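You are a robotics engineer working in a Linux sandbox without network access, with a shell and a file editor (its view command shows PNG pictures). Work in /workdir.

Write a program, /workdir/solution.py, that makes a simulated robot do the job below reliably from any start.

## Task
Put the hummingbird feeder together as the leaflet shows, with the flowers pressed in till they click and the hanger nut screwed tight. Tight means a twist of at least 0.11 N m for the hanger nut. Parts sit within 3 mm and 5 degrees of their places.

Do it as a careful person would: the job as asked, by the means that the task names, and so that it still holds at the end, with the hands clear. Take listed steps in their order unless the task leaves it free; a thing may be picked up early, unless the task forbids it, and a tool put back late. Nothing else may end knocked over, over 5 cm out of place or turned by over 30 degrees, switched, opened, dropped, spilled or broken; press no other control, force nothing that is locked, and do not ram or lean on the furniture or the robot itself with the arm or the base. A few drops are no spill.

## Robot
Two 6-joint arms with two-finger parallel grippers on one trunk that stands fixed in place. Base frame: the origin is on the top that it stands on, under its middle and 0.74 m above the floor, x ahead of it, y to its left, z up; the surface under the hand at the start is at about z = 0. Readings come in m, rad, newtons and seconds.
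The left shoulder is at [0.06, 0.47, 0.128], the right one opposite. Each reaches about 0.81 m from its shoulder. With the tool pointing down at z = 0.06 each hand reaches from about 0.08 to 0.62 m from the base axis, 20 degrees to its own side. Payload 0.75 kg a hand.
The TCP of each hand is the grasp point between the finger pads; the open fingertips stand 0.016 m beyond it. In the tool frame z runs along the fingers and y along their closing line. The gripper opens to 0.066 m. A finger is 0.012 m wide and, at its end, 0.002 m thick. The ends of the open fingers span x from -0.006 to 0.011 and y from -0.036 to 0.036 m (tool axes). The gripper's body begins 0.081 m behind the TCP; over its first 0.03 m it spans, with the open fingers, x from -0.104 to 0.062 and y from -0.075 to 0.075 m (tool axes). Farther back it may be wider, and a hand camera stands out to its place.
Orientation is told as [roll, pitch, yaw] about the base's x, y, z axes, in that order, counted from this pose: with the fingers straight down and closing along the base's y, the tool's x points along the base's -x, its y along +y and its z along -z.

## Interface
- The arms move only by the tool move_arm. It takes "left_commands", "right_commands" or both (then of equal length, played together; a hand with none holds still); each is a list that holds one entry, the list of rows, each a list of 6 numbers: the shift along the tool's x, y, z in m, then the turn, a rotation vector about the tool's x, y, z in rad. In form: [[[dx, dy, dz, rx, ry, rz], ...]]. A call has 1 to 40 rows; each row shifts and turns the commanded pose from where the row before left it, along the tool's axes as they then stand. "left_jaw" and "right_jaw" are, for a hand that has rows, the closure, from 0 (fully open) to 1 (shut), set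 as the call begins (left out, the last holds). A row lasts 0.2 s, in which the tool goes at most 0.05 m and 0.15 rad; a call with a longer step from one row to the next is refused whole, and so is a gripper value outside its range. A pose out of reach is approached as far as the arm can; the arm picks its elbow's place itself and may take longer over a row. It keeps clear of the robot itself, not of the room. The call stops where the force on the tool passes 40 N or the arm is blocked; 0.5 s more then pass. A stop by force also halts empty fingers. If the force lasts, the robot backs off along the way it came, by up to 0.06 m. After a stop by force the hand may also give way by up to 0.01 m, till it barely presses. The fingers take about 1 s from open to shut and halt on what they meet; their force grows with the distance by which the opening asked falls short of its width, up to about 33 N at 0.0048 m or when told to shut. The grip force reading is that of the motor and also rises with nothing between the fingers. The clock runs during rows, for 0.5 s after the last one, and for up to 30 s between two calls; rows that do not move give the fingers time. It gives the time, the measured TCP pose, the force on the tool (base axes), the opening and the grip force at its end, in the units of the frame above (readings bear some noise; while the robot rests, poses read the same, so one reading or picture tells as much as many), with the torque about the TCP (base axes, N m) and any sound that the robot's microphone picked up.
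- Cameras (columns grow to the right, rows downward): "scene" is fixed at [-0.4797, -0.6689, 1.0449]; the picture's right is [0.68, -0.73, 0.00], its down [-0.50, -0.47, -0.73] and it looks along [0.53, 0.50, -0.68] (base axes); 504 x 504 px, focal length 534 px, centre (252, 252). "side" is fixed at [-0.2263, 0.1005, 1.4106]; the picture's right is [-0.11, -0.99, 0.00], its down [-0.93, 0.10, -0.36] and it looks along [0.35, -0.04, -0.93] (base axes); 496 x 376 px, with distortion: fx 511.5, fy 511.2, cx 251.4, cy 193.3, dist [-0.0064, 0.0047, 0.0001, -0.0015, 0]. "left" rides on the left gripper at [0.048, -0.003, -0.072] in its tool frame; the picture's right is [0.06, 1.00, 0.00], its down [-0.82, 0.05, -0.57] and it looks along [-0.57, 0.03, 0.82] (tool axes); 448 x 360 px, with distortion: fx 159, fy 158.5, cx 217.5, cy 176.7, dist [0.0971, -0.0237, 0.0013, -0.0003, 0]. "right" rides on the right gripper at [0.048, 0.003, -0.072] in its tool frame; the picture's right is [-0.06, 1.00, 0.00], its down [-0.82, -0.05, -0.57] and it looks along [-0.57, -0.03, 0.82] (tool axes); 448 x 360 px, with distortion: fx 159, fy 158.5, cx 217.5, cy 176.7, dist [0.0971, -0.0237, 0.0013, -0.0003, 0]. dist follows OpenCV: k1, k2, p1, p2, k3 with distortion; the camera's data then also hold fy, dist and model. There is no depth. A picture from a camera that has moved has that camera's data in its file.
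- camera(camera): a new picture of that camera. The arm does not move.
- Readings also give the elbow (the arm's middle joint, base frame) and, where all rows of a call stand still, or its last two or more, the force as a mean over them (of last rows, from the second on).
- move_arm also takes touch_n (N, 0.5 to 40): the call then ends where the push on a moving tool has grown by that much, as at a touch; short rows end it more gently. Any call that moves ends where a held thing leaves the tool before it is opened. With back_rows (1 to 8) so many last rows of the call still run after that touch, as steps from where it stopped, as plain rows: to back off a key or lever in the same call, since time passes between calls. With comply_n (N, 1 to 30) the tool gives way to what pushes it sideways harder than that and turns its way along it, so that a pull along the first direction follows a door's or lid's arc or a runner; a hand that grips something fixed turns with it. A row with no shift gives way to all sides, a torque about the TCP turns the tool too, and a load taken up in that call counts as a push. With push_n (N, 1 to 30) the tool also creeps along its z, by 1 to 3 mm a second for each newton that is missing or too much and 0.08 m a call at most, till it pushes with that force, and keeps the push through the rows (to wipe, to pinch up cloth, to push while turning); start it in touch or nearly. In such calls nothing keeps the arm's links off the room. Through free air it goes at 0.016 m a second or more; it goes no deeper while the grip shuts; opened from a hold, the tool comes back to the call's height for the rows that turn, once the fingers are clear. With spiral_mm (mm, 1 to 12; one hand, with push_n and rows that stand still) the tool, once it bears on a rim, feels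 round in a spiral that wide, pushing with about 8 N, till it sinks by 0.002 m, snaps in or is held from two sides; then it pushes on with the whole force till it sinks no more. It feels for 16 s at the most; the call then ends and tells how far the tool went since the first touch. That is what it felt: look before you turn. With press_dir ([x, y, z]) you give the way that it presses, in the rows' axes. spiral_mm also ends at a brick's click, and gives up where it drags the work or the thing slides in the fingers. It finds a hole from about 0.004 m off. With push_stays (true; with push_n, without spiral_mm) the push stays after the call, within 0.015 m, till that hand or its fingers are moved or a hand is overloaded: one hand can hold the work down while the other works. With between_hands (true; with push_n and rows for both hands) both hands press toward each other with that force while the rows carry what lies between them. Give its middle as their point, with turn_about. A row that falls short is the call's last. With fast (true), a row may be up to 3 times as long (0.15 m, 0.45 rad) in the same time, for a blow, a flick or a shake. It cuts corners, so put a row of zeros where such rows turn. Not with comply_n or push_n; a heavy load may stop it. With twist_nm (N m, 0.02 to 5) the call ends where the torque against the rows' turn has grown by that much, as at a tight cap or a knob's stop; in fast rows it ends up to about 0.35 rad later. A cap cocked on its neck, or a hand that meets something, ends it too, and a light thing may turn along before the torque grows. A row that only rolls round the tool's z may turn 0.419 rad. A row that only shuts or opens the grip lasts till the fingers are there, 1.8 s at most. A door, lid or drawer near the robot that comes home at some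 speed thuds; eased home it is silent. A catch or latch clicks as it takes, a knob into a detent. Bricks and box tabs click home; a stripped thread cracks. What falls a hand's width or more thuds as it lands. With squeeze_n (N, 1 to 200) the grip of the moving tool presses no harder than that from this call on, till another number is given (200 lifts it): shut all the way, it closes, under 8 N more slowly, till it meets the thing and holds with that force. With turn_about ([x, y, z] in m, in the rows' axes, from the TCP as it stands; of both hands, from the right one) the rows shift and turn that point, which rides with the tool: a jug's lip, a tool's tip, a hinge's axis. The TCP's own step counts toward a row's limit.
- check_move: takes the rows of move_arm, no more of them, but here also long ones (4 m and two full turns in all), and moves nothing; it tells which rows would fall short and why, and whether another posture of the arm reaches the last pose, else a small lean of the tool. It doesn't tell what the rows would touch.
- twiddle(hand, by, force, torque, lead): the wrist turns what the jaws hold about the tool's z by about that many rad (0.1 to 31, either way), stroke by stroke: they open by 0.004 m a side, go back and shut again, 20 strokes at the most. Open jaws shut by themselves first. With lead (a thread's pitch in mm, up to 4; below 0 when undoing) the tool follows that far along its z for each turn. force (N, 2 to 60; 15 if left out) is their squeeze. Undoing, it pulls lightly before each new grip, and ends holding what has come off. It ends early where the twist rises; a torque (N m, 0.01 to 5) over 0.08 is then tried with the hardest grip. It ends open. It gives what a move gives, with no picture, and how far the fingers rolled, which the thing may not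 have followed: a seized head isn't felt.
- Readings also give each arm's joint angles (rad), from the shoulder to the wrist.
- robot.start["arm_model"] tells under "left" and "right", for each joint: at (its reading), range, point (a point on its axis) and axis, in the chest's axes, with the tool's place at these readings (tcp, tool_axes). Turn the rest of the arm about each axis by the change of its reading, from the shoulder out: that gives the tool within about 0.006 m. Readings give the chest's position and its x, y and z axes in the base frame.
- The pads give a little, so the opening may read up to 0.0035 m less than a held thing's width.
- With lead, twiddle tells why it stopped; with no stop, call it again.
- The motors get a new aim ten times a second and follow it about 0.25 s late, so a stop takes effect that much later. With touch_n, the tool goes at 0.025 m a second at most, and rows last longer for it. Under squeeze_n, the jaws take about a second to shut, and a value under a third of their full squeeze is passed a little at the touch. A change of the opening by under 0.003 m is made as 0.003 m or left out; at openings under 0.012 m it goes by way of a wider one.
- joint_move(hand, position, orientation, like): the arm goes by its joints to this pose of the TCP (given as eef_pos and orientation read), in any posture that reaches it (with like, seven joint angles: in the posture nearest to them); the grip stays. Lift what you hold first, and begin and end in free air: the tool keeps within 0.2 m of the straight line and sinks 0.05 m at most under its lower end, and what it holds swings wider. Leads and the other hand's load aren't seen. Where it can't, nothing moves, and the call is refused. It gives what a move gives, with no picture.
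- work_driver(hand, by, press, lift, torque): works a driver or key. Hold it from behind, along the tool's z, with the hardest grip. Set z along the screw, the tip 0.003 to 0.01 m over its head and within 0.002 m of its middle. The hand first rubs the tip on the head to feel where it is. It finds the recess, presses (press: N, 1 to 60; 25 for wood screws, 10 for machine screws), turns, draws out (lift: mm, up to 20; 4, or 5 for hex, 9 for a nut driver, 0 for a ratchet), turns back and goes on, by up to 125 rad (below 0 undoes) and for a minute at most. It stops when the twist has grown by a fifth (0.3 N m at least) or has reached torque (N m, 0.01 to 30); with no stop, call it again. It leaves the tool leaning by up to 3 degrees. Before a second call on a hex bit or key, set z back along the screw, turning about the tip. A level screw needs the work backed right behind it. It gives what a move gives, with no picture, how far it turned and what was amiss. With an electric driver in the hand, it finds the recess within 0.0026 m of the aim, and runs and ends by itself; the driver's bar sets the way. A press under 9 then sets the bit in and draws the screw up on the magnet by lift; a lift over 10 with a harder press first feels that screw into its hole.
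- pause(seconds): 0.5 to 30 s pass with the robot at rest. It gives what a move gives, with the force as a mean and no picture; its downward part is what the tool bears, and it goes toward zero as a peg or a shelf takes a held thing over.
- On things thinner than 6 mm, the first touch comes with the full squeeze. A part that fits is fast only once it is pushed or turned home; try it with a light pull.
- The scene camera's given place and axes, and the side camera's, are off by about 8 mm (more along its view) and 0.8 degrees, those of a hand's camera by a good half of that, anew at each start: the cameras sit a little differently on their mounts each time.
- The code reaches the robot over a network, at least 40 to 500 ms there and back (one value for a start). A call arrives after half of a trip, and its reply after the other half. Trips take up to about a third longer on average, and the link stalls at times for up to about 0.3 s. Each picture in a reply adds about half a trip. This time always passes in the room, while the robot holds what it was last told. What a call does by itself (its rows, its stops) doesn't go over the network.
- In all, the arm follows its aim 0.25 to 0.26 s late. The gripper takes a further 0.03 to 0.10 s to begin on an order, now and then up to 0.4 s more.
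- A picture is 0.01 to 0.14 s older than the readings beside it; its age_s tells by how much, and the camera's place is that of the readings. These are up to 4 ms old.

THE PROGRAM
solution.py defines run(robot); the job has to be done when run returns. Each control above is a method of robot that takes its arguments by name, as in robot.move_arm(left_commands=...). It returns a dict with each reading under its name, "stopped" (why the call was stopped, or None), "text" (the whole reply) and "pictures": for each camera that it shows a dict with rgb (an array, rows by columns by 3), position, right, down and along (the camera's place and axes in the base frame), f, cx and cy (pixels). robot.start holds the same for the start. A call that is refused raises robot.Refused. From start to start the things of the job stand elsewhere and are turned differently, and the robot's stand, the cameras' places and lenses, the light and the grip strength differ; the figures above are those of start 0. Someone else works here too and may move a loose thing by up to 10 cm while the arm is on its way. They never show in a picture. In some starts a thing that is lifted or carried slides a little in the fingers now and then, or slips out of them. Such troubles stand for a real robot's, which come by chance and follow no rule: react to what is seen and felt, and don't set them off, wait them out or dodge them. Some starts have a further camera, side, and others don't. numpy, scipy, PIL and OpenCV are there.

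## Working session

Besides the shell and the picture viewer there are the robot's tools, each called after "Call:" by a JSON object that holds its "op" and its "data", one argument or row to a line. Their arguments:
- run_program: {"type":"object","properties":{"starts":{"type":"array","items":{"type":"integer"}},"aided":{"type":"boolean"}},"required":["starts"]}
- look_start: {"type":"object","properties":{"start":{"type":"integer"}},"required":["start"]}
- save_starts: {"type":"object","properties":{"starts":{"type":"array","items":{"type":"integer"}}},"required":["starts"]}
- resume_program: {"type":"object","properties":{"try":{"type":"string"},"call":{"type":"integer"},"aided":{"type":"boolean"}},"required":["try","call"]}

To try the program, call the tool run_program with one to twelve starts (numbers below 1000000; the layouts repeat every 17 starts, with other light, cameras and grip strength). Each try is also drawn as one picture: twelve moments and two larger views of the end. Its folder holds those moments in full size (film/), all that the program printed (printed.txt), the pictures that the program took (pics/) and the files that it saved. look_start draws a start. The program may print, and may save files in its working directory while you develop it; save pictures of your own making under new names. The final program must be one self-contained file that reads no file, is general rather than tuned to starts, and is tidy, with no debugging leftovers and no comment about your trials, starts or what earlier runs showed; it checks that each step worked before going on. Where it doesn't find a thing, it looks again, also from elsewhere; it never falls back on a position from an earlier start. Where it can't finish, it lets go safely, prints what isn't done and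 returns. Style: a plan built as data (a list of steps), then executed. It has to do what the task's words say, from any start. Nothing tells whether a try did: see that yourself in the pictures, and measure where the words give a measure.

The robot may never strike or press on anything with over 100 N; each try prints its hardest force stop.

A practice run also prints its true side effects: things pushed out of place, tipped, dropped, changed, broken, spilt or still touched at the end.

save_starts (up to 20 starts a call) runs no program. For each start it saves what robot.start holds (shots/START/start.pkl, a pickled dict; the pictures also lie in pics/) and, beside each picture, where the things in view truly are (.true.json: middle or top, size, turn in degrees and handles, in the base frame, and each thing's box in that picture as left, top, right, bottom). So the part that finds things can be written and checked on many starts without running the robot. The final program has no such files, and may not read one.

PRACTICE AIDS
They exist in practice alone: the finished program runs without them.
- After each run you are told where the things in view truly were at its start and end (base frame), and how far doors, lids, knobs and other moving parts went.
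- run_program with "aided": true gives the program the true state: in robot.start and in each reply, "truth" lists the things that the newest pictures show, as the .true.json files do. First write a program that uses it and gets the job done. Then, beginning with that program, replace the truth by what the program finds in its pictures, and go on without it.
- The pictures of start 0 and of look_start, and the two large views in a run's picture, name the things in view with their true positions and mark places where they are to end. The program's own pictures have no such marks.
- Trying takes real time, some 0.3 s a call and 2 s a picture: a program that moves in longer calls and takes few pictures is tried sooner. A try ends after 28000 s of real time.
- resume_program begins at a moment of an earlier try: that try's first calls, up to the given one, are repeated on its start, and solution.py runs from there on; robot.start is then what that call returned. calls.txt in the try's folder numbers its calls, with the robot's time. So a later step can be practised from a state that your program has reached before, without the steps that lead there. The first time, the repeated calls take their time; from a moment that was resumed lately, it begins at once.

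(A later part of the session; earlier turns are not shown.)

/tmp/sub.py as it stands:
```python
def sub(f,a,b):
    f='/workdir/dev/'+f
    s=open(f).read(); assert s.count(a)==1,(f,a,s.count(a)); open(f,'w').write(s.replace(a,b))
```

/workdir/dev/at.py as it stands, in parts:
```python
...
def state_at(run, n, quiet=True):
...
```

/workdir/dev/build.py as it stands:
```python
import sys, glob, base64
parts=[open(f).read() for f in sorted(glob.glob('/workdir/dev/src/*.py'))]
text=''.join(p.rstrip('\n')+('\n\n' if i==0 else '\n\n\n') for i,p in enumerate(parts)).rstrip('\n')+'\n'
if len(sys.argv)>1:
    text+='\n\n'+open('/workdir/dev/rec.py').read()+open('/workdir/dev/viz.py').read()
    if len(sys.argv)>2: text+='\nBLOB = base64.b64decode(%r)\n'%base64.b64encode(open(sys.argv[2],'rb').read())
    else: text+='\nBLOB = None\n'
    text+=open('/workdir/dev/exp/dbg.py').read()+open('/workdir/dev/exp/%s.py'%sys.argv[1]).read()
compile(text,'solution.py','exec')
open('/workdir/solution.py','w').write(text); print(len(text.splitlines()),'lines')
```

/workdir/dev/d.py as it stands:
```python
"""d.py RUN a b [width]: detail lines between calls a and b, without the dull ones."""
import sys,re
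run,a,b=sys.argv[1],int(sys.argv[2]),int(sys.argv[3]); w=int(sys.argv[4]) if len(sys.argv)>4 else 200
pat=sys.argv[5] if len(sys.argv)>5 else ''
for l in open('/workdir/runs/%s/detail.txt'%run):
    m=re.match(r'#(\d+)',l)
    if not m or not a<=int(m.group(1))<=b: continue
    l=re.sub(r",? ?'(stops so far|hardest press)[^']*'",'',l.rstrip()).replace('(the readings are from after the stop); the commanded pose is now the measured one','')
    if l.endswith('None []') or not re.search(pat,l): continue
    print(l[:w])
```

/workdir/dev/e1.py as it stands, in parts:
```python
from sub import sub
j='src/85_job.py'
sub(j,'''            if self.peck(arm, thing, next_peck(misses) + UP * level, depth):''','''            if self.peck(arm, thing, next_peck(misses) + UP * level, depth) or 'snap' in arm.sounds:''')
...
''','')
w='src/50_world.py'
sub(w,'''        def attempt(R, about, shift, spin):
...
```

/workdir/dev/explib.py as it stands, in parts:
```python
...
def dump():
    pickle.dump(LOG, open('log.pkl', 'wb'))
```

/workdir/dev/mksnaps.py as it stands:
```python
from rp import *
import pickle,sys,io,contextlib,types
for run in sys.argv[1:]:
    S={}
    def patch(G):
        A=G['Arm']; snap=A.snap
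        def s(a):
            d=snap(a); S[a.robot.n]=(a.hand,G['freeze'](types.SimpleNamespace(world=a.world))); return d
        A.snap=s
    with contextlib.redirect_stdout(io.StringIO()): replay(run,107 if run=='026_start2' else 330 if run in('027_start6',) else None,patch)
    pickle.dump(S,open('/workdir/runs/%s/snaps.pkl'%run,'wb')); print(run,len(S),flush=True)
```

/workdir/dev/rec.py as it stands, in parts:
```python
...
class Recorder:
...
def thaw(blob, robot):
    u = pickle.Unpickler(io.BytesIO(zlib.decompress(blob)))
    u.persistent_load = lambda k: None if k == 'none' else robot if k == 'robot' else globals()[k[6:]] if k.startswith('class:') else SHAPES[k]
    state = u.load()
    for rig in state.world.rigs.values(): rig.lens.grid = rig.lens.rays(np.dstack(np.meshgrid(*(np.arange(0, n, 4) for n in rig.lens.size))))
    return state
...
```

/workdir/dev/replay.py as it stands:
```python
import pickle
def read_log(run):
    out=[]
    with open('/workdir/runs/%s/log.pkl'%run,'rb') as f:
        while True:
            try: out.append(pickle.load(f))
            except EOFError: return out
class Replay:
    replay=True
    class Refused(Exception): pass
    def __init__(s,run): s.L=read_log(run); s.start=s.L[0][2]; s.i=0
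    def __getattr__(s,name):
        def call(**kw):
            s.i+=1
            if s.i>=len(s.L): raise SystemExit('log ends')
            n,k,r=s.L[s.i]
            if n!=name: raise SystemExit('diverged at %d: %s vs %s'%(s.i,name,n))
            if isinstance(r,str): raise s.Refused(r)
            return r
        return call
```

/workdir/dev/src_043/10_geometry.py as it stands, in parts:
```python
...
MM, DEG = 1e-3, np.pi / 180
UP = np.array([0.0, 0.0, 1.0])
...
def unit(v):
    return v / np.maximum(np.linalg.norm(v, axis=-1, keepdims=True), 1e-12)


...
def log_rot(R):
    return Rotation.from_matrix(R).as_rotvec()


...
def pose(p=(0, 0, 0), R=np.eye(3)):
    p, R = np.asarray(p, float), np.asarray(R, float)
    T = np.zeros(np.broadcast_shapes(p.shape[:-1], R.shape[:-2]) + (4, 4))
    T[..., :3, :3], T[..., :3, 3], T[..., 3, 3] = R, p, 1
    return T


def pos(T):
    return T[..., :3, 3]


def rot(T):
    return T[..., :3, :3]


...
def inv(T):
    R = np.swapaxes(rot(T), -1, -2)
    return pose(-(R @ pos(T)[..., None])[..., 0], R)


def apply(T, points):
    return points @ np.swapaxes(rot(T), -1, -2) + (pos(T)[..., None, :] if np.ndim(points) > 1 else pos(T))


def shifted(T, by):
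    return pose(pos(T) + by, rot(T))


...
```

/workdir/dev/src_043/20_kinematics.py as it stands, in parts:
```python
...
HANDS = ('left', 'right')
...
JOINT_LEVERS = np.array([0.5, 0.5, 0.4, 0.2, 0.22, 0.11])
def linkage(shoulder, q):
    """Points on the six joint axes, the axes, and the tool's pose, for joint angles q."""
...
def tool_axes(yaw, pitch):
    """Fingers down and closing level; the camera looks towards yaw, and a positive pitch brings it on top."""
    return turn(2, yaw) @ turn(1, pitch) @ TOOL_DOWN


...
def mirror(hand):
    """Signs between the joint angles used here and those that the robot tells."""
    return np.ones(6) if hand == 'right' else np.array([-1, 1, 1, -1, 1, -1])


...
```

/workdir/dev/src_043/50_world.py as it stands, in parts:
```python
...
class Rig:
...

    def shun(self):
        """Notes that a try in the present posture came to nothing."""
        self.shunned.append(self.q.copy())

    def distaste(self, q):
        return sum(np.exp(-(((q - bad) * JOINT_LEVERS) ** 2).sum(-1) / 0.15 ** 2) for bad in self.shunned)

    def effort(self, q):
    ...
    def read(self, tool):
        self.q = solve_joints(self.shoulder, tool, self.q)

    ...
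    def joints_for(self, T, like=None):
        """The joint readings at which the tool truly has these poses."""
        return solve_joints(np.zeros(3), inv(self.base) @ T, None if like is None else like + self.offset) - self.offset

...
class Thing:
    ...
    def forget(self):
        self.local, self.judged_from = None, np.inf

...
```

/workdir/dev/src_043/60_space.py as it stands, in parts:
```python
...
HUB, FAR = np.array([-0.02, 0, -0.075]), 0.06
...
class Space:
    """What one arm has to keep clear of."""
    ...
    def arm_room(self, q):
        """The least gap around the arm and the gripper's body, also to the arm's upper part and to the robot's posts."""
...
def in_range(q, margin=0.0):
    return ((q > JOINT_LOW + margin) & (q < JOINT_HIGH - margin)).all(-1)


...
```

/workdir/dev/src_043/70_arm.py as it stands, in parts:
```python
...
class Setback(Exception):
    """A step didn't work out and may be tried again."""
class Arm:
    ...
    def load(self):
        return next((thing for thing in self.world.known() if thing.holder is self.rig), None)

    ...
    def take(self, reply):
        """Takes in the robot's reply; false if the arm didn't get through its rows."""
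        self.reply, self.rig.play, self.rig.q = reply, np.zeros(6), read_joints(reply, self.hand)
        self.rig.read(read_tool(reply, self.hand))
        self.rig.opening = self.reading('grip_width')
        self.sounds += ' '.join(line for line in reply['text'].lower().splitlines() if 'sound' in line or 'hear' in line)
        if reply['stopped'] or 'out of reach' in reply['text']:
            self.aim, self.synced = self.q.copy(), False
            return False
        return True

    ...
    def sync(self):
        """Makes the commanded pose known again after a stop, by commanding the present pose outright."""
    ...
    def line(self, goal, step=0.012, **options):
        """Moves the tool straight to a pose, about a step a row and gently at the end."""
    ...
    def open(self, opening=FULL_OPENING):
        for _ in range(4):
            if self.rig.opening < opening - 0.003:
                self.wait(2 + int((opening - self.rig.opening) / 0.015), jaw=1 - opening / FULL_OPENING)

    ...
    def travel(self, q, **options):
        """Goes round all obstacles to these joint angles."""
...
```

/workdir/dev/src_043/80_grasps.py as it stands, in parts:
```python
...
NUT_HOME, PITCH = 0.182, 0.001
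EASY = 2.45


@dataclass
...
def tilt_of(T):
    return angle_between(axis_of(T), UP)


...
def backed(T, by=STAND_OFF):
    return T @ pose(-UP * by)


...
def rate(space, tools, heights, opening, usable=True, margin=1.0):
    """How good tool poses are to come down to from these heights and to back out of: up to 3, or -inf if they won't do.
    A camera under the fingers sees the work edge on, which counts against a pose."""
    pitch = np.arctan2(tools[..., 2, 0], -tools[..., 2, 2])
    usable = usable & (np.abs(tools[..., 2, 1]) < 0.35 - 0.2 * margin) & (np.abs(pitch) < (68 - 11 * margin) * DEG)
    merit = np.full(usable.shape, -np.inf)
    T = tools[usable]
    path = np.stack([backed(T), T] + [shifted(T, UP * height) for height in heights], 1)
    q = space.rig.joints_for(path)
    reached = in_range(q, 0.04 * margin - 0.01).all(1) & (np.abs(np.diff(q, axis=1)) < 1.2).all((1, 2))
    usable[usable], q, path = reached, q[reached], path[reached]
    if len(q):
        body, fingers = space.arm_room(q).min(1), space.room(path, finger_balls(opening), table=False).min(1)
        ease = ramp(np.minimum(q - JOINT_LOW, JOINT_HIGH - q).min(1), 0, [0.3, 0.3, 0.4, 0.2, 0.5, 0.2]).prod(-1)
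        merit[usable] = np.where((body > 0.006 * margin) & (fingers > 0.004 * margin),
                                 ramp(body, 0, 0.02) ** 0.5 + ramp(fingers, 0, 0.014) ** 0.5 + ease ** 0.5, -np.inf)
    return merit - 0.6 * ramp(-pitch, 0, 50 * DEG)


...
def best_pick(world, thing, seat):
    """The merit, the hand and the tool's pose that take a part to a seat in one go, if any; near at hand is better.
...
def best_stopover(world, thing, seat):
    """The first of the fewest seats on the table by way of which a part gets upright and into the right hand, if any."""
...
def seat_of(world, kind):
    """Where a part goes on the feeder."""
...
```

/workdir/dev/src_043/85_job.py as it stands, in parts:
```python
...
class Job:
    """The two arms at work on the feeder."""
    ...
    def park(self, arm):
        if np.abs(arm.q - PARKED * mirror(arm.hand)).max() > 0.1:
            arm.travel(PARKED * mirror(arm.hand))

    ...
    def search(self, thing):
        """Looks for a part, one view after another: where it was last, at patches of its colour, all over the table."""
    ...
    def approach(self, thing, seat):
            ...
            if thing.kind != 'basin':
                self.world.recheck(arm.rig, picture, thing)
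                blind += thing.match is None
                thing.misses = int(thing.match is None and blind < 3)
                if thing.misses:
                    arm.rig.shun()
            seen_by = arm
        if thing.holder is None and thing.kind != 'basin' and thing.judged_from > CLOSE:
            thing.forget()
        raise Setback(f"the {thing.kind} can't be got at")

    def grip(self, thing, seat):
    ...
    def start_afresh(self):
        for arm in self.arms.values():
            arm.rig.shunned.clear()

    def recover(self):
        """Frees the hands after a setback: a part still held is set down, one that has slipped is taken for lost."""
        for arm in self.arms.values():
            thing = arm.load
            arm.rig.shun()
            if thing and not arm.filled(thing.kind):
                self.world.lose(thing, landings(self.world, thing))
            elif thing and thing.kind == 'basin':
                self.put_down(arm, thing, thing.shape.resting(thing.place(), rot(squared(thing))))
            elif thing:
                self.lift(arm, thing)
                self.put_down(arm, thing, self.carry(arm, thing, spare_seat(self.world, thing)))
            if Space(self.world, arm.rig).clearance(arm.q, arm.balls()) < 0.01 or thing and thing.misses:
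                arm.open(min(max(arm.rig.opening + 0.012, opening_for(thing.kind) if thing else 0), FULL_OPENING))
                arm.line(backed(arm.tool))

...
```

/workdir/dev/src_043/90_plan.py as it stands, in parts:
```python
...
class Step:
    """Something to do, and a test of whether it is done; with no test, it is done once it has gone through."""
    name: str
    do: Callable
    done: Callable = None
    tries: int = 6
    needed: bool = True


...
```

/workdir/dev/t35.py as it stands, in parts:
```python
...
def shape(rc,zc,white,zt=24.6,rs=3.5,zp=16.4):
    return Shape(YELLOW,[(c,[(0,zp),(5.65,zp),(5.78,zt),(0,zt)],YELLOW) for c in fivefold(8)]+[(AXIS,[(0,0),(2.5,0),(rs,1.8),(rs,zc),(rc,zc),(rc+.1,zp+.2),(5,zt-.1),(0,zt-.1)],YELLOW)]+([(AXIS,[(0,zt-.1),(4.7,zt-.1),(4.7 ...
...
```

```bash
cd /workdir/dev; cat > exp/selfmap2.py <<'E'
def run(robot):
    global ROBOT
    ROBOT = Recorder(robot)
    J = Job(ROBOT); rng = np.random.default_rng(int(abs(robot.start['left_eef_pos'][0]) * 1e4))
    for arm in J.arms.values(): arm.line(shifted(arm.tool, np.array([-0.03, 0, max(0.28 - pos(arm.tool)[2], 0.01)])), 0.03)
    for arm in J.arms.values(): J.park(arm)
    out = []
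    for hand, side in (('right', 1), ('left', -1)):
        arm = J.arms[hand]; rig = arm.rig
        arm.travel(np.array([0.9, -0.1, 1.8, 0, 1.3, 0]) * mirror(hand)); arm.sync()
        space = Space(J.world, rig); N = 60000
        T = pose(np.c_[rng.uniform(-0.02, 0.45, N), side * rng.uniform(-0.6, 0.2, N), rng.choice([0.012, 0.02, 0.03, 0.06, 0.1, 0.2], N)], tool_axes(rng.uniform(-4, 4, N), rng.uniform(-58, 58, N) * DEG))
        q = rig.joints_for(T); ok = in_range(q, 0.03); T, q = T[ok], q[ok]
        hub = apply(T, HUB)
        posts = np.minimum.reduce([np.linalg.norm(hub - np.r_[foot, 0] - UP * np.minimum(hub[..., 2:], top), axis=-1) - apart
                 for foot, top, apart in ((rig.shoulder[:2], 0.06, 0.188), ([-0.02, 0], 0.3, 0.122))])
        ok = (space.arm_room(q) > -0.012) & ((posts < 0.035) | (q[:, 2] > 2.65)); T, q = T[ok], q[ok]
        print(len(q))
        for k in range(300):
            over = rig.joints_for(shifted(T[k], UP * 0.06 + 0.03 * unit(np.r_[(pos(T[k]) - rig.shoulder)[:2], 0])), q[k])
            path = np.r_[np.linspace(arm.aim, over, 11)[:-1], np.linspace(over, q[k], 12)]; P = linkage(rig.shoulder, path)[2]; steps = inv(P[:-1]) @ P[1:]
            try: r = robot.check_move(**{hand + '_commands': [np.c_[pos(steps), log_rot(rot(steps))].round(9).tolist()]})['text']
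            except robot.Refused as e: r = 'REFUSED %s' % e
            out.append((hand, rig.shoulder, path, r))
        J.park(arm)
    pickle.dump(out, open('map.pkl', 'wb'))
E
python3 build.py selfmap2
```

```text
2553 lines
```

Call:
{"op": "run_program", "data": {
  "starts": [0,1,2,3],
  "aided": true
}}

```text
start 0: the program ran to its end; ended at 72 s after 612 calls; force stops 0; side effects: none; picture: runs/046_start0/film.png
truly, at the start (base frame, m): feeder basin middle [0.361, 0.019, 0.097], turned -89.0 degrees; feeder cover middle [0.384, 0.259, 0.014], turned -126.0 degrees; nectar tube middle [0.229, 0.282, 0.043], turned -33.0 degrees; tube stopper middle [0.214, 0.419, 0.009], turned 100.0 degrees; rain shade middle [0.513, -0.276, 0.021], turned 132.0 degrees; ant moat middle [0.167, -0.239, 0.011], turned 109.0 degrees; feeding flower middle [0.18, -0.147, 0.013], turned 135.0 degrees; feeding flower middle [0.17, -0.326, 0.013], turned -78.0 degrees; feeding flower middle [0.365, -0.368, 0.013], turned -115.0 degrees; feeding flower middle [0.504, -0.061, 0.013], turned -59.0 degrees; feeding flower middle [0.322, -0.294, 0.013], turned -163.0 degrees; hanger nut middle [0.278, -0.418, 0.014], turned -64.0 degrees; flower rack middle [0.26, -0.185, 0.011], turned -90.0 degrees; leaflet middle [0.628, 0.24, 0.133], turned -93.0 degrees
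truly, at the end (base frame, m): feeder basin middle [0.361, 0.019, 0.097], turned -89.0 degrees; feeder cover middle [0.384, 0.259, 0.014], turned -126.0 degrees; nectar tube middle [0.229, 0.282, 0.043], turned -33.0 degrees; tube stopper middle [0.214, 0.419, 0.009], turned 100.0 degrees; rain shade middle [0.513, -0.276, 0.021], turned 132.0 degrees; ant moat middle [0.167, -0.239, 0.011], turned 109.0 degrees; feeding flower middle [0.18, -0.147, 0.013], turned 135.0 degrees; feeding flower middle [0.17, -0.326, 0.013], turned -78.0 degrees; feeding flower middle [0.365, -0.368, 0.013], turned -115.0 degrees; feeding flower middle [0.504, -0.061, 0.013], turned -59.0 degrees; feeding flower middle [0.322, -0.294, 0.013], turned -163.0 degrees; hanger nut middle [0.278, -0.418, 0.014], turned -64.0 degrees
4516
4482

start 1: the program ran to its end; ended at 73 s after 612 calls; force stops 0; side effects: none; picture: runs/046_start1/film.png
truly, at the start (base frame, m): feeder basin middle [0.355, -0.141, 0.097], turned -90.0 degrees; feeder cover middle [0.373, 0.092, 0.014], turned -126.0 degrees; nectar tube middle [0.183, 0.058, 0.043], turned -111.0 degrees; tube stopper middle [0.205, 0.238, 0.009], turned -110.0 degrees; rain shade middle [0.524, -0.349, 0.021], turned -91.0 degrees; ant moat middle [0.361, -0.496, 0.011], turned 85.0 degrees; feeding flower middle [0.172, -0.094, 0.013], turned 96.0 degrees; feeding flower middle [0.42, -0.521, 0.013], turned 0.0 degrees; feeding flower middle [0.465, -0.476, 0.013], turned 167.0 degrees; feeding flower middle [0.478, -0.231, 0.013], turned 109.0 degrees; feeding flower middle [0.345, -0.298, 0.013], turned -17.0 degrees; hanger nut middle [0.076, -0.239, 0.014], turned -168.0 degrees; flower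 rack middle [0.248, -0.341, 0.011], turned -89.0 degrees; leaflet middle [0.657, 0.032, 0.133], turned -91.0 degrees
truly, at the end (base frame, m): feeder basin middle [0.355, -0.141, 0.097], turned -90.0 degrees; feeder cover middle [0.373, 0.092, 0.014], turned -126.0 degrees; nectar tube middle [0.183, 0.058, 0.043], turned -111.0 degrees; tube stopper middle [0.205, 0.238, 0.009], turned -110.0 degrees; rain shade middle [0.524, -0.349, 0.021], turned -91.0 degrees; ant moat middle [0.361, -0.496, 0.011], turned 85.0 degrees; feeding flower middle [0.172, -0.094, 0.013], turned 96.0 degrees; feeding flower middle [0.42, -0.521, 0.013], turned 0.0 degrees; feeding flower middle [0.465, -0.476, 0.013], turned 167.0 degrees; feeding flower middle [0.478, -0.231, 0.013], turned 109.0 degrees; feeding flower middle [0.345, -0.298, 0.013], turned -17.0 degrees; hanger nut middle [0.076, -0.239, 0.014], turned -168.0 degrees; flower rack middle [0.248, -0.341, 0.011], turned -89.0 degrees
4514
4741

start 2: the program ran to its end; ended at 109 s after 612 calls; force stops 0; side effects: none; picture: runs/046_start2/film.png
truly, at the start (base frame, m): feeder basin middle [0.287, 0.017, 0.097], turned -161.0 degrees; feeder cover middle [0.219, 0.345, 0.014], turned 105.0 degrees; nectar tube middle [0.16, 0.188, 0.043], turned -91.0 degrees; tube stopper middle [0.401, 0.265, 0.009], turned 75.0 degrees; rain shade middle [0.373, -0.202, 0.021], turned -177.0 degrees; ant moat middle [0.038, -0.301, 0.011], turned 105.0 degrees; feeding flower middle [0.302, -0.409, 0.013], turned -107.0 degrees; feeding flower middle [0.321, -0.49, 0.013], turned -35.0 degrees; feeding flower middle [0.122, -0.247, 0.013], turned -5.0 degrees; feeding flower middle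 [0.11, -0.328, 0.013], turned 92.0 degrees; feeding flower middle [0.251, -0.498, 0.013], turned 71.0 degrees; hanger nut middle [0.238, -0.442, 0.014], turned -28.0 degrees; flower rack middle [0.21, -0.235, 0.011], turned -90.0 degrees; leaflet middle [0.595, 0.149, 0.133], turned -87.0 degrees
truly, at the end (base frame, m): feeder basin middle [0.287, 0.017, 0.097], turned -161.0 degrees; feeder cover middle [0.219, 0.345, 0.014], turned 105.0 degrees; nectar tube middle [0.16, 0.188, 0.043], turned -91.0 degrees; tube stopper middle [0.401, 0.265, 0.009], turned 75.0 degrees; rain shade middle [0.373, -0.202, 0.021], turned -177.0 degrees; ant moat middle [0.038, -0.301, 0.011], turned 105.0 degrees; feeding flower middle [0.302, -0.409, 0.013], turned -107.0 degrees; feeding flower middle [0.321, -0.49, 0.013], turned -35.0 degrees; feeding flower middle [0.122, -0.247, 0.013], turned -5.0 degrees; feeding flower middle [0.11, -0.328, 0.013], turned 92.0 degrees; feeding flower middle [0.251, -0.498, 0.013], turned 71.0 degrees; hanger nut middle [0.238, -0.442, 0.014], turned -28.0 degrees; flower rack middle [0.21, -0.235, 0.011], turned -90.0 degrees
4575
4448

start 3: the program ran to its end; ended at 106 s after 612 calls; force stops 0; side effects: none; picture: runs/046_start3/film.png
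truly, at the start (base frame, m): feeder basin middle [0.394, -0.065, 0.097], turned -75.0 degrees; feeder cover middle [0.167, 0.26, 0.014], turned -112.0 degrees; nectar tube middle [0.344, 0.299, 0.043], turned -81.0 degrees; tube stopper middle [0.355, 0.139, 0.009], turned 0.0 degrees; rain shade middle [0.53, -0.296, 0.021], turned -103.0 degrees; ant moat middle [0.063, -0.231, 0.011], turned 80.0 degrees; feeding flower middle [0.31, -0.394, 0.013], turned 168.0 degrees; feeding flower middle [0.321, -0.524, 0.013], turned -73.0 degrees; feeding flower middle [0.47, -0.444, 0.013], turned -168.0 degrees; feeding flower middle [0.205, -0.186, 0.013], turned 91.0 degrees; feeding flower middle [0.342, -0.327, 0.013], turned -167.0 degrees; hanger nut middle [0.412, -0.507, 0.014], turned -11.0 degrees; flower rack middle [0.26, -0.285, 0.011], turned -90.0 degrees; leaflet middle [0.651, 0.09, 0.133], turned -87.0 degrees
truly, at the end (base frame, m): feeder basin middle [0.394, -0.065, 0.097], turned -75.0 degrees; feeder cover middle [0.167, 0.26, 0.014], turned -112.0 degrees; nectar tube middle [0.344, 0.299, 0.043], turned -81.0 degrees; tube stopper middle [0.355, 0.139, 0.009], turned 0.0 degrees; rain shade middle [0.53, -0.296, 0.021], turned -103.0 degrees; ant moat middle [0.063, -0.231, 0.011], turned 80.0 degrees; feeding flower middle [0.31, -0.394, 0.013], turned 168.0 degrees; feeding flower middle [0.321, -0.524, 0.013], turned -73.0 degrees; feeding flower middle [0.47, -0.444, 0.013], turned -168.0 degrees; feeding flower middle [0.205, -0.186, 0.013], turned 91.0 degrees; feeding flower middle [0.342, -0.327, 0.013], turned -167.0 degrees; hanger nut middle [0.412, -0.507, 0.014], turned -11.0 degrees; flower rack middle [0.26, -0.285, 0.011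], turned -90.0 degrees
4493
4543
```

```bash
cd /workdir/dev; python3 build.py full; cat > t70.py <<'E'
from sn import *
import re,collections
D=[x for r in range(4) for x in pickle.load(open('/workdir/runs/046_start%d/map.pkl'%r,'rb'))]
print(len(D),collections.Counter(re.sub(r'[-\d.]+','N',re.sub(r'row [\d, ]+','',t))[10:80] for *_,t in D).most_common(6), {tuple(s) for _,s,*_ in D})
Q,Y,H=[],[],[]
for hand,sh,path,t in D:
    rows=re.search(r"row (\d+): the arm would meet the robot's body; short by ([\d.]+)",t)
    if 'every row' in t: Q.append(path[-1]); Y.append(0); H.append(hand)
    elif rows:
        k=int(rows.group(1)); Q.append(path[k]); Y.append(1); H.append(hand)
        if k>12: Q.append(path[k-2]); Y.append(0); H.append(hand)
Q,Y,H=np.array(Q),np.array(Y),np.array(H); S=np.where((H=='right')[:,None],[.06,-.47,.128],[.06,.47,.128])
pts,_,T=linkage(np.zeros(3),Q); T[:,:3,3]+=S; pts=pts+S[:,None]
pickle.dump((Q,Y,H,S,T,pts),open('/tmp/self.pkl','wb'))
hub=apply(T,HUB)
p1=np.linalg.norm(hub-S*[1,1,0]-UP*np.minimum(hub[:,2:],.06),axis=1)-.188
p2=np.linalg.norm(hub-[-.02,0,0]-UP*np.minimum(hub[:,2:],.3),axis=1)-.122
for name,p,o in (('shoulder',p1,p2),('mast',p2,p1)):
    m=o>.04
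    for h in HANDS:
        print(name,h,[(round(a*1e3),int(Y[k].sum()),int(k.sum())) for a in np.arange(-.02,.05,.005) for k in [m&(H==h)&(p>=a)&(p<a+.005)]])
print('other',[(Q[k].round(2),pos(T[k]).round(2)) for k in np.nonzero((Y==1)&(p1>.02)&(p2>.02))[0][:10]])
E
python3 t70.py
```

```text
2528 lines
2400 [('is in reach', 2052), ("would fall short: (: the arm would meet the robot's body; short by N m", 181), (" would fall short: (: the arm would meet the robot's body; short by N ", 157), (' would fall short: (: joint N at its end (N is at the shoulder); short', 5), ('would fall short: (: joint N at its end (N is at the shoulder); short ', 5)] {(np.float64(0.06), np.float64(0.47), np.float64(0.128)), (np.float64(0.06), np.float64(-0.47), np.float64(0.128))}
shoulder left [(-20, 0, 0), (-15, 15, 26), (-10, 15, 40), (-5, 17, 74), (0, 22, 85), (5, 22, 113), (10, 11, 120), (15, 14, 111), (20, 5, 116), (25, 4, 113), (30, 1, 106), (35, 0, 17), (40, 0, 7), (45, 0, 10), (50, 0, 12)]
shoulder right [(-20, 0, 0), (-15, 5, 17), (-10, 13, 53), (-5, 27, 73), (0, 25, 99), (5, 19, 117), (10, 12, 103), (15, 8, 118), (20, 5, 104), (25, 2, 111), (30, 1, 114), (35, 0, 16), (40, 0, 15), (45, 0, 17), (50, 0, 9)]
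mast left [(-20, 5, 5), (-15, 5, 7), (-10, 5, 15), (-5, 6, 24), (0, 3, 22), (5, 1, 21), (10, 3, 32), (15, 2, 44), (20, 1, 47), (25, 1, 48), (30, 0, 41), (35, 0, 0), (40, 0, 0), (45, 0, 0), (50, 0, 0)]
mast right [(-20, 0, 2), (-15, 7, 11), (-10, 2, 12), (-5, 7, 19), (0, 5, 19), (5, 1, 17), (10, 1, 27), (15, 2, 42), (20, 0, 49), (25, 1, 49), (30, 0, 48), (35, 0, 0), (40, 1, 1), (45, 0, 0), (50, 0, 0)]
other [(array([-1.98, -0.08,  2.37,  0.29,  1.57,  0.32]), array([ 0.06, -0.62,  0.09])), (array([ 0.53, -0.41,  2.75, -1.11,  0.39, -1.63]), array([ 0.32, -0.4 ,  0.07])), (array([ 2.19,  0.08,  2.32, -0.31,  1.61, -0.26]), array([0.03, 0.62, 0.08])), (array([ 1.05,  0.07,  2.32, -0.32,  1.64, -0.27]), array([0.18, 0.56, 0.09])), (array([-0.86, -0.06,  2.37,  0.16,  1.51,  0.18]), array([0.17, 0.38, 0.08])), (array([ 0.05, -0.83,  2.43, -0.32,  2.04,  2.54]), array([0.09, 0.42, 0.2 ])), (array([ 2.37,  0.25,  2.33, -0.33,  1.52, -0.21]), array([ 0.01, -0.33,  0.04])), (array([ 1.79,  1.02,  0.36, -0.82,  1.41, -1.76]), array([0.06, 0.18, 0.16])), (array([ 1.72,  1.11,  0.2 , -0.83,  1.49, -1.98]), array([0.11, 0.18, 0.16])), (array([-1.37,  0.88,  0.9 , -0.66,  1.6 , -1.21]), array([ 0.05, -0.07,  0.06]))]
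```

```bash
cd /workdir/dev; cat > t71.py <<'E'
from sn import *
from scipy.optimize import minimize
Q,Y,H,S,T,pts=pickle.load(open('/tmp/self.pkl','rb'))
import re
D=[x for r in ('029_start0','029_start1') for x in pickle.load(open('/workdir/runs/%s/map.pkl'%r,'rb'))]
q2=np.array([p[-1] for p,t in D if 'every row' in t]); s2=np.tile([.06,-.47,.128],(len(q2),1)); p2,_,T2=linkage(s2[0],q2)
Q,Y,S,T,pts=np.r_[Q,q2],np.r_[Y,np.zeros(len(q2))],np.r_[S,s2],np.r_[T,T2],np.r_[pts,p2]
hub=apply(T,HUB)
p1=np.linalg.norm(hub-S*[1,1,0]-UP*np.minimum(hub[:,2:],.06),axis=1)-.188
p2=np.linalg.norm(hub-[-.02,0,0]-UP*np.minimum(hub[:,2:],.3),axis=1)-.122
def model(x,T,S,K,mast):
    B=x[:3*K].reshape(K,3); P=apply(T,np.c_[B[:,0],np.zeros(K),B[:,1]]); fx,top=x[3*K:3*K+2]
    foot=(S*[1,1,0] if not mast else np.zeros_like(S))+[fx,0,0]
    return np.linalg.norm(P-foot[:,None]-UP*np.minimum(P[...,2:],top),axis=-1)-B[:,2]
rng=np.random.default_rng(0)
for mast,m in ((0,(p2>.05)&(p1<.06)),(1,(p1>.05)&(p2<.06)&(Q[:,2]>.4))):
  for K in (1,2,3,4):
    best=None
    for trial in range(8):
        x0=np.r_[np.c_[rng.uniform(-.08,.05,K),rng.uniform(-.15,0,K),np.full(K,.09 if mast else .15)].ravel(),-.02*mast,.3 if mast else .06]
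        def loss(x,s):
            d=model(x,T[m],S[m],K,mast).min(1)*(1-2*Y[m])
            return np.log1p(np.minimum(np.logaddexp(0,-d/s),50)).sum()
        for s in (.006,.003,.0015): x0=minimize(lambda x:loss(x/100,s),x0*100,method='BFGS',options=dict(maxiter=80)).x/100
        l=loss(x0,.0015)
        if best is None or l<best[0]: best=l,x0
    d=model(best[1],T[m],S[m],K,mast).min(1)
    print(mast,K,m.sum(),int(Y[m].sum()),'loss %.0f'%best[0],(best[1]*1e3).round(),'hits',np.sort(d[Y[m]==1]*1e3)[-8:].round(),'free',np.sort(d[Y[m]==0]*1e3)[:8].round(),flush=True)
E
time python3 t71.py
```

```text
0 1 2278 243 loss 493 [-11. -67. 185.  -2.  43.] hits [34. 37. 37. 38. 39. 42. 43. 46.] free [-27. -16. -15. -15. -14. -13. -13. -12.]
0 2 2278 243 loss 448 [-12. -92. 192. -14. -34. 168.   2.  37.] hits [25. 25. 27. 28. 28. 31. 41. 45.] free [-27. -18. -15. -14. -14. -13. -13. -12.]
0 3 2278 243 loss 416 [ -80. -121.  148.  -14.  -30.  165.  -10.  -85.  190.    3.   34.] hits [19. 20. 26. 26. 29. 30. 42. 47.] free [-26. -19. -16. -15. -14. -14. -13. -13.]
0 4 2278 243 loss 416 [ -14.  -30.  165.  -80. -121.  148.   -8.  -27.  129.  -10.  -85.  190.    3.   34.] hits [19. 20. 26. 26. 29. 30. 42. 47.] free [-26. -19. -16. -15. -14. -14. -13. -13.]
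1 1 767 90 loss 124 [-17. -60. 114. -26. 308.] hits [16. 18. 18. 18. 18. 19. 21. 29.] free [-79. -54. -50. -34. -34. -32. -32. -24.]
1 2 767 90 loss 100 [ -47. -133.   86.    1.  -15.   94.  -28.  289.] hits [18. 19. 19. 24. 26. 26. 30. 35.] free [-45. -35. -32. -32. -24. -17. -16. -16.]
1 3 767 90 loss 98 [ -45. -130.   89.   -0.  -28.   98.   -6.    7.   78.  -30.  285.] hits [20. 21. 21. 25. 28. 30. 33. 34.] free [-49. -35. -33. -33. -25. -15. -13. -13.]
1 4 767 90 loss 98 [  -5.    4.   80.    3.  -22.   98.  -15.  -76.   31.  -46. -133.   88.  -30.  288.] hits [19. 19. 20. 24. 27. 28. 33. 33.] free [-47. -35. -34. -33. -24. -15. -15. -15.]
real	1m12.634s
user	1m11.776s
sys	0m0.056s
```

```bash
cd /workdir/dev; cat > t72.py <<'E'
exec(open('t71.py').read().split('def model')[0])
from scipy.optimize import minimize
side=np.sign(-S[:,1])
def model(x,m,K,mast):
    B=x[:4*K].reshape(K,4); C=np.r_[B,B*[1,-1,1,1]]; P=apply(T[m],C[:,:3]); fx,top,hx,hy=x[4*K:]
    foot=(S[m]*[1,1,0] if not mast else np.zeros_like(S[m]))+[fx,0,0]
    d=np.abs(P-foot[:,None]); d[...,2]=P[...,2]
    return np.linalg.norm(np.maximum(d-[abs(hx),abs(hy),top],0),axis=-1)-C[:,3]
rng=np.random.default_rng(0)
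for mast,m in ((0,(p2>.05)&(p1<.06)),(1,(p1>.05)&(p2<.06)&(Q[:,2]>.4))):
  for K in (1,2,3):
    best=None
    for trial in range(6):
        x0=np.r_[np.c_[rng.uniform(-.08,.05,K),rng.uniform(0,.06,K),rng.uniform(-.15,0,K),np.full(K,.05 if mast else .08)].ravel(),-.02*mast,.3 if mast else .06,.03,.03]
        def loss(x,s):
            d=model(x,m,K,mast).min(1)*(1-2*Y[m])
            return np.log1p(np.minimum(np.logaddexp(0,-d/s),50)).sum()
        for s in (.01,.004,.0015): x0=minimize(lambda x:loss(x/100,s),x0*100,method='BFGS',options=dict(maxiter=60)).x/100
        l=loss(x0,.0015)
        if best is None or l<best[0]: best=l,x0
    d=model(best[1],m,K,mast).min(1)
    print(mast,K,m.sum(),int(Y[m].sum()),'loss %.0f'%best[0],(best[1]*1e3).round(),'hits',np.sort(d[Y[m]==1]*1e3)[-8:].round(),'free',np.sort(d[Y[m]==0]*1e3)[:8].round(),flush=True)
E
time python3 t72.py
```

```text
0 1 2278 243 loss 463 [ -6. -20. -59. 158. -10.  47.  17.   3.] hits [52. 52. 54. 54. 56. 59. 60. 64.] free [-19. -18.  -9.  -9.  -9.  -9.  -6.  -6.]
0 2 2278 243 loss 365 [  2.  35. -10. 111.  -5.  25. -87. 151.  -4.  43.  23.  12.] hits [49. 52. 54. 55. 56. 56. 57. 59.] free [-16. -13. -12. -10.  -8.  -8.  -7.  -7.]
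0 3 2278 243 loss 294 [   3.   36.   -3.  104. -146.  -47. -118.   54.   -3.   34.  -80.  139.   -3.   43.   24.   15.] hits [15. 16. 55. 57. 59. 59. 60. 64.] free [-17. -13. -12.  -9.  -9.  -8.  -8.  -8.]
1 1 767 90 loss 124 [-17.  -0. -60. 114. -26. 300.  -0.  -0.] hits [16. 18. 18. 18. 18. 19. 21. 29.] free [-79. -54. -50. -34. -34. -32. -32. -24.]
1 2 767 90 loss 92 [  -4.   23.   -6.   74.  -51.  -18. -141.   67.  -25.  304.    4.   -0.] hits [14. 14. 15. 15. 15. 16. 20. 27.] free [-38. -32. -32. -29. -24. -23. -23. -18.]
1 3 767 90 loss 80 [   6.   76.  -59.   33.   -5.  -38.   49.   34. -103.  -31. -146.   22.  -47.  302.   34.    0.] hits [15. 17. 20. 21. 22. 23. 29. 29.] free [-18. -18. -16. -11. -10.  -9.  -9.  -7.]
real	1m4.621s
user	1m3.831s
sys	0m0.096s
```

```bash
cd /workdir/dev; python3 d.py 045_start96 532 560 210; echo; python3 d.py 045_start104 60 95 210; echo; python3 d.py 045_start102 700 725 210; echo; python3 d.py 045_start108 480 510 210
```

```text
#534 look right w50.0 nu0.76 MISS
#534 APPROACH nut@table p[  64.2 -266.1   13.3] tilt 90.5 az -78 spin 13.0 sup 0.76/1.00 TRUE [67, -282, 14] foot 0.0 tilt 90 right pitch 24 final False q [ 1.61 -0.01  2.22  0.02  1.32 -0.12]
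#540 look right w27.2 nu0.91 MISS  nut@right p[-8.9  0.   7.3] tilt 90.9 az -80 spin 26.5 sup 0.91/0.48 TRUE [67, -278, 63] foot 0.047 tilt 91
#541   t=853.2 move_arm stopped in row 6 (right hand): the held thing left the tool; the commanded pose is now the measured one ['stopped in row 6 (right hand): the held thing left the tool; the commanded pose 
#541 SETBACK the right arm was stopped on its way ['screw', 'bring', 'carry', 'travel']
#547 look right w40.1 nu0.81 MISS
#550 look right w50.0 fl0.65 MISS
#550 APPROACH nut@table p[ 183.6 -252.2   13. ] tilt 88.2 az -89 spin -1.5 sup 0.62/1.00 TRUE [184, -266, 14] foot -0.006 tilt 88 right pitch 2 final False q [ 1.06 -0.16  2.32  0.03  1.04 -0.52]
#557 look right w26.9 ba0.69 nu0.81 MISS  nut@right p[-7.9  0.2 11.4] tilt 89.1 az -89 spin -16.6 sup 0.81/0.61 TRUE [183, -264, 61] foot 0.041 tilt 89
#560 look right w26.9 ba0.67 nu0.93 MISS  nut@right p[-7.7  0.3 11.2] tilt 89.6 az -60 spin -16.3 sup 0.93/0.59 TRUE [357, -91, 55] foot 0.035 tilt 90

#62 look left w66.0 co0.94 MISS
#62 APPROACH cover@table p[235.4 270.2  -0. ] tilt 0.0 az -49 spin -20.3 sup 0.94/0.90 TRUE [230, 273, 14] foot 0.0 tilt 0 left pitch 42 final True q [-0.23  0.07  2.29 -0.63  1.26 -0.75]
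#68 look left w56.3 co0.85 tu0.60 MISS  cover@left p[-10.6   0.   28.4] tilt 0.6 az 5 spin -31.7 sup 0.85/0.77 TRUE [228, 274, 57] foot 0.042 tilt 0
#69   t=165.0 move_arm stopped in row 7 (left hand): the held thing left the tool; the commanded pose is now the measured one ['stopped in row 7 (left hand): the held thing left the tool; the commanded pose is 
#69 SETBACK the left arm was stopped on its way ['<lambda>', 'stack', 'bring', 'carry', 'sight', 'travel']
#75 look left w65.5 co0.99 st0.84 MISS
#78 look left w65.5 co0.97 st0.70 tu0.68 MISS
#78 APPROACH cover@table p[297.4 241.6  -0. ] tilt 0.0 az -93 spin 1.0 sup 0.97/0.90 TRUE [287, 247, 14] foot 0.0 tilt 0 left pitch 42 final True q [-0.33  0.34  1.89 -0.53  1.45 -0.73]
#84 look left w57.0 ba0.82 co0.89 st0.80 MISS  cover@left p[-10.3  -0.2  28.3] tilt 0.9 az -56 spin 8.4 sup 0.89/0.84 TRUE [286, 249, 55] foot 0.041 tilt 1
#89 look left w57.0 ba0.89 co0.79 sh0.91 st0.66 MISS  cover@left p[-10.3  -0.2  28.4] tilt 0.7 az 21 spin 8.5 sup 0.79/0.84 TRUE [187, 192, 141] foot 0.126 tilt 1
#93 look left w57.0 co0.79 sh0.97 st0.67 MISS  cover@left p[-10.6  -0.2  28.7] tilt 0.3 az 1 spin 8.4 sup 0.79/0.84 TRUE [288, 17, 220] foot 0.206 tilt 0

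#706   press 4 True [329.1  68.8 208.4] F [4.1, -6.2, 9.9]
#708   t=1048.2 move_arm stopped in row 5 (left hand): the held thing left the tool; the commanded pose is now the measured one ['stopped in row 5 (left hand): the held thing left the tool; the commanded pose i
#708 STROKE 0:-28/-155(-4,209.3,40.0) 33:69/117(7,225.7,0.4) nut@basin p[  0.3  -0.1 187.2] tilt 0.1 az -61 spin 6.0 sup 0.62/1.00 TRUE [340, 55, 206] foot 0.188 tilt 0 165.0
#708 SETBACK the left wrist was stopped ['screw', '<genexpr>', 'stroke', 'stroke', 'roll', 'roll']
#715 look left w49.9 sh0.98 mo0.65 nu0.88 MISS fl,fl,fl,fl
#715 APPROACH nut@basin p[  0.3  -0.1 187.4] tilt 0.1 az -33 spin 6.0 sup 0.88/1.00 TRUE [341, 55, 206] foot 0.188 tilt 0 left pitch -0 final True q [-1.01  0.56  0.69  0.07  1.89 -0.75]
#719 look left w49.9 sh1.00 mo0.92 nu0.93 MISS fl,fl,fl,fl

#482 look right w50.0 nu0.75 MISS
#482 APPROACH nut@table p[ 400.1 -199.5   13. ] tilt 87.8 az -177 spin -20.4 sup 0.75/1.00 TRUE [382, -201, 14] foot -0.003 tilt 90 right pitch -46 final False q [ 1.08  0.17  2.26 -1.32  0.74  2.19]
#488   t=767.6 move_arm stopped in row 7 (right hand): the held thing left the tool; the commanded pose is now the measured one ['stopped in row 7 (right hand): the held thing left the tool; the commanded pose 
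#490 look right w0.0  MISS  nut@right p[-6.2  0.2 18.3] tilt 88.1 az -177 spin -31.4 sup None TRUE [411, -201, 19] foot 0.0 tilt 0
#490 SETBACK the nut slipped out of the fingers ['screw', 'bring', 'lift', 'check_hold']
#496 look right w40.0 ba0.74 nu0.96 fl0.69 MISS
#499 look right w50.0 nu0.98 MISS
#499 APPROACH nut@table p[ 401.6 -201.1    0. ] tilt 0.3 az 162 spin -19.7 sup 0.98/1.00 TRUE [411, -201, 19] foot 0.0 tilt 0 right pitch 0 final True q [ 0.66  0.39  1.6  -0.01  1.16  1.06]
#507 look right w26.7 nu0.96 MISS  nut@right p[-0.4  0.2 20.3] tilt 0.1 az 64 spin 35.5 sup 0.96/0.52 TRUE [412, -200, 63] foot 0.045 tilt 0
```

```bash
cd /workdir/dev; grep -n "shun\|distaste" src/*.py exp/dbg.py exp/full.py sn.py; python3 - <<'E'
from sub import sub
f='src/50_world.py'
sub(f,"""    def shun(self):
        \"\"\"Notes that a try in the present posture came to nothing.\"\"\"
        self.shunned.append(self.q.copy())

    def distaste(self, q):
        return sum(np.exp(-(((q - bad) * JOINT_LEVERS) ** 2).sum(-1) / 0.15 ** 2) for bad in self.shunned)
""","""    def shun(self, weight=1.0):
        \"\"\"Notes that a try in the present posture came to nothing.\"\"\"
        self.shunned.append((self.q.copy(), weight))

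    def distaste(self, q):
        bumps = (weight * np.exp(-(((q - bad) * JOINT_LEVERS) ** 2).sum(-1) / 0.15 ** 2) for bad, weight in self.shunned)
        return sum(bumps, np.zeros(q.shape[:-1]))
""")
f='src/80_grasps.py'
sub(f,"""    reached = in_range(q, 0.04 * margin - 0.01).all(1) & (np.abs(np.diff(q, axis=1)) < 1.2).all((1, 2))
""","""    reached = in_range(q, 0.04 * margin - 0.01).all(1) & (np.abs(np.diff(q, axis=1)) < 1.2).all((1, 2))
    reached &= space.rig.distaste(q).max(1) < HOPELESS
""")
sub(f,"EASY = 2.45\n","EASY = 2.45\nHOPELESS = 2.2  # the distaste at which a posture isn't tried again\n")
f='src/70_arm.py'
sub(f,"""        if reply['stopped'] or 'out of reach' in reply['text']:
""","""        short = 'out of reach' in reply['text']
        if short:
            self.rig.shun(1.5)
        if reply['stopped'] or short:
""")
f='src/85_job.py'
sub(f,"""            thing = arm.load
            arm.rig.shun()
""","""            thing = arm.load
            arm.rig.shun(1.4)
""")
sub(f,"""            thing.forget()
        raise Setback(f"the {thing.kind} can't be got at")""","""            thing.forget()
        self.start_afresh()
        raise Setback(f"the {thing.kind} can't be got at")""")
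sub('src/90_plan.py',"tries: int = 6","tries: int = 8")
E
cat exp/full.py; cat at.py | head -30
```

```text
src/50_world.py:18:        self.mounts, self.shunned = [], []
src/50_world.py:26:    def shun(self):
src/50_world.py:28:        self.shunned.append(self.q.copy())
src/50_world.py:30:    def distaste(self, q):
src/50_world.py:31:        return sum(np.exp(-(((q - bad) * JOINT_LEVERS) ** 2).sum(-1) / 0.15 ** 2) for bad in self.shunned)
src/50_world.py:35:        return 0.5 * np.sqrt(np.linalg.norm((q - self.q) * JOINT_LEVERS, axis=-1)) + self.distaste(q)
src/85_job.py:142:                    arm.rig.shun()
src/85_job.py:220:        merit = np.minimum(share, 0.8) - 2 * np.linalg.norm(shifts, axis=1) - 0.5 * rig.distaste(q)
src/85_job.py:227:            rig.shun()
src/85_job.py:455:            arm.rig.shunned.clear()
src/85_job.py:461:            arm.rig.shun()
sn.py:21:        for k,v in (('shunned',[]),): r.__dict__.setdefault(k,list(v))

"""at.py RUN N : replays a run's own program offline and freezes its state after call N (the run's own numbering)."""
import sys, os, io, contextlib
from replay import *
def state_at(run, n, quiet=True):
    src=open('/workdir/runs/%s/solution.py'%run).read()
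    src=src.replace("            self.aim = part[-1].copy()\n            if not self.take(self.robot.move_arm(**options)):","            reply = self.robot.move_arm(**options)\n            self.aim = part[-1].copy()\n            if not self.take(reply):")
    G={'__name__':'sol'}; exec(compile(src,'sol','exec'),G)
    R=Replay(run); R.L=R.L[:n+1]
    try:
        with contextlib.redirect_stdout(io.StringIO() if quiet else sys.stdout): G['run'](R)
    except BaseException as e:
        tb=e.__traceback__; J=None
        while tb:
            for v in tb.tb_frame.f_locals.values():
                if type(v).__name__=='Job': J=v
            tb=tb.tb_next
        print('stopped:',repr(e),R.i)
        return G,J
if __name__=='__main__':
    G,J=state_at(sys.argv[1],int(sys.argv[2]))
    open('/workdir/dev/cp.bin','wb').write(G['freeze'](J))
```

```bash
cd /workdir/dev; cat > t73.py <<'E'
from sn import *
import at
G2,J=at.state_at('045_start107',635); blob=G2['freeze'](J)
J=thaw(blob,None); W=J.world; nut=W['nut']; rig=W.rigs['right']
for r in W.rigs.values(): r.shunned=[]
seat=seat_of(W,'nut')
for k in range(4):
    m,h,T=best_pick(W,nut,seat); tgt=seat
    if not h: tgt=best_stopover(W,nut,seat); m,h,T=best_pick(W,nut,tgt)
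    print(k,m,h,None if tgt is None else (tgt.final,pos(tgt.frames[0]).round(3),round(tilt_of(tgt.frames[0])/DEG)),None if T is None else (rig.joints_for(T).round(2),round(np.arctan2(T[2,0],-T[2,2])/DEG),round(Space(W,rig).arm_room(rig.joints_for(T)),4)))
    if T is None: break
    if k: rig.q=rig.joints_for(backed(T,.015))
    rig.shun(4.4)
E
time python3 t73.py; wc -l /tmp/mk.log
```

```text
stopped: SystemExit('log ends') 636
0 4.276574012699565 right (False, array([ 0.16, -0.08,  0.  ]), 0) (array([ 1.03, -0.06,  2.66, -0.85,  0.97,  2.53]), -40, np.float64(0.0076))
1 5.592436020385599 right (False, array([ 0.179, -0.16 ,  0.014]), 90) (array([-0.  , -0.01,  2.44,  0.36,  1.05,  0.61]), 26, np.float64(0.0431))
2 5.3294343266409525 right (False, array([ 0.179, -0.16 ,  0.014]), 90) (array([ 0.41, -0.25,  2.6 , -0.12,  0.76,  1.34]), -4, np.float64(0.0254))
3 5.3144813664626005 right (False, array([ 0.179, -0.16 ,  0.014]), 90) (array([ 0.31, -0.22,  2.57,  0.02,  0.8 , -2.  ]), -2, np.float64(0.0136))
46 /tmp/mk.log
real	1m35.103s
user	2m8.562s
sys	0m0.615s
```

```bash
cd /workdir/dev; python3 build.py full; rm -rf src_047; cp -r src src_047; ls /workdir/runs | grep ^045 > /tmp/todo2.txt; (while pgrep -f "xargs -a /tmp/todo.txt" >/dev/null; do sleep 10; done; nice xargs -a /tmp/todo2.txt -n1 -P2 python3 mksnaps.py >> /tmp/mk.log 2>&1) > /dev/null 2>&1 &
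df -h /workdir | tail -1
```

```text
2535 lines
/dev/vda        252G   11G   71G  13% /
```

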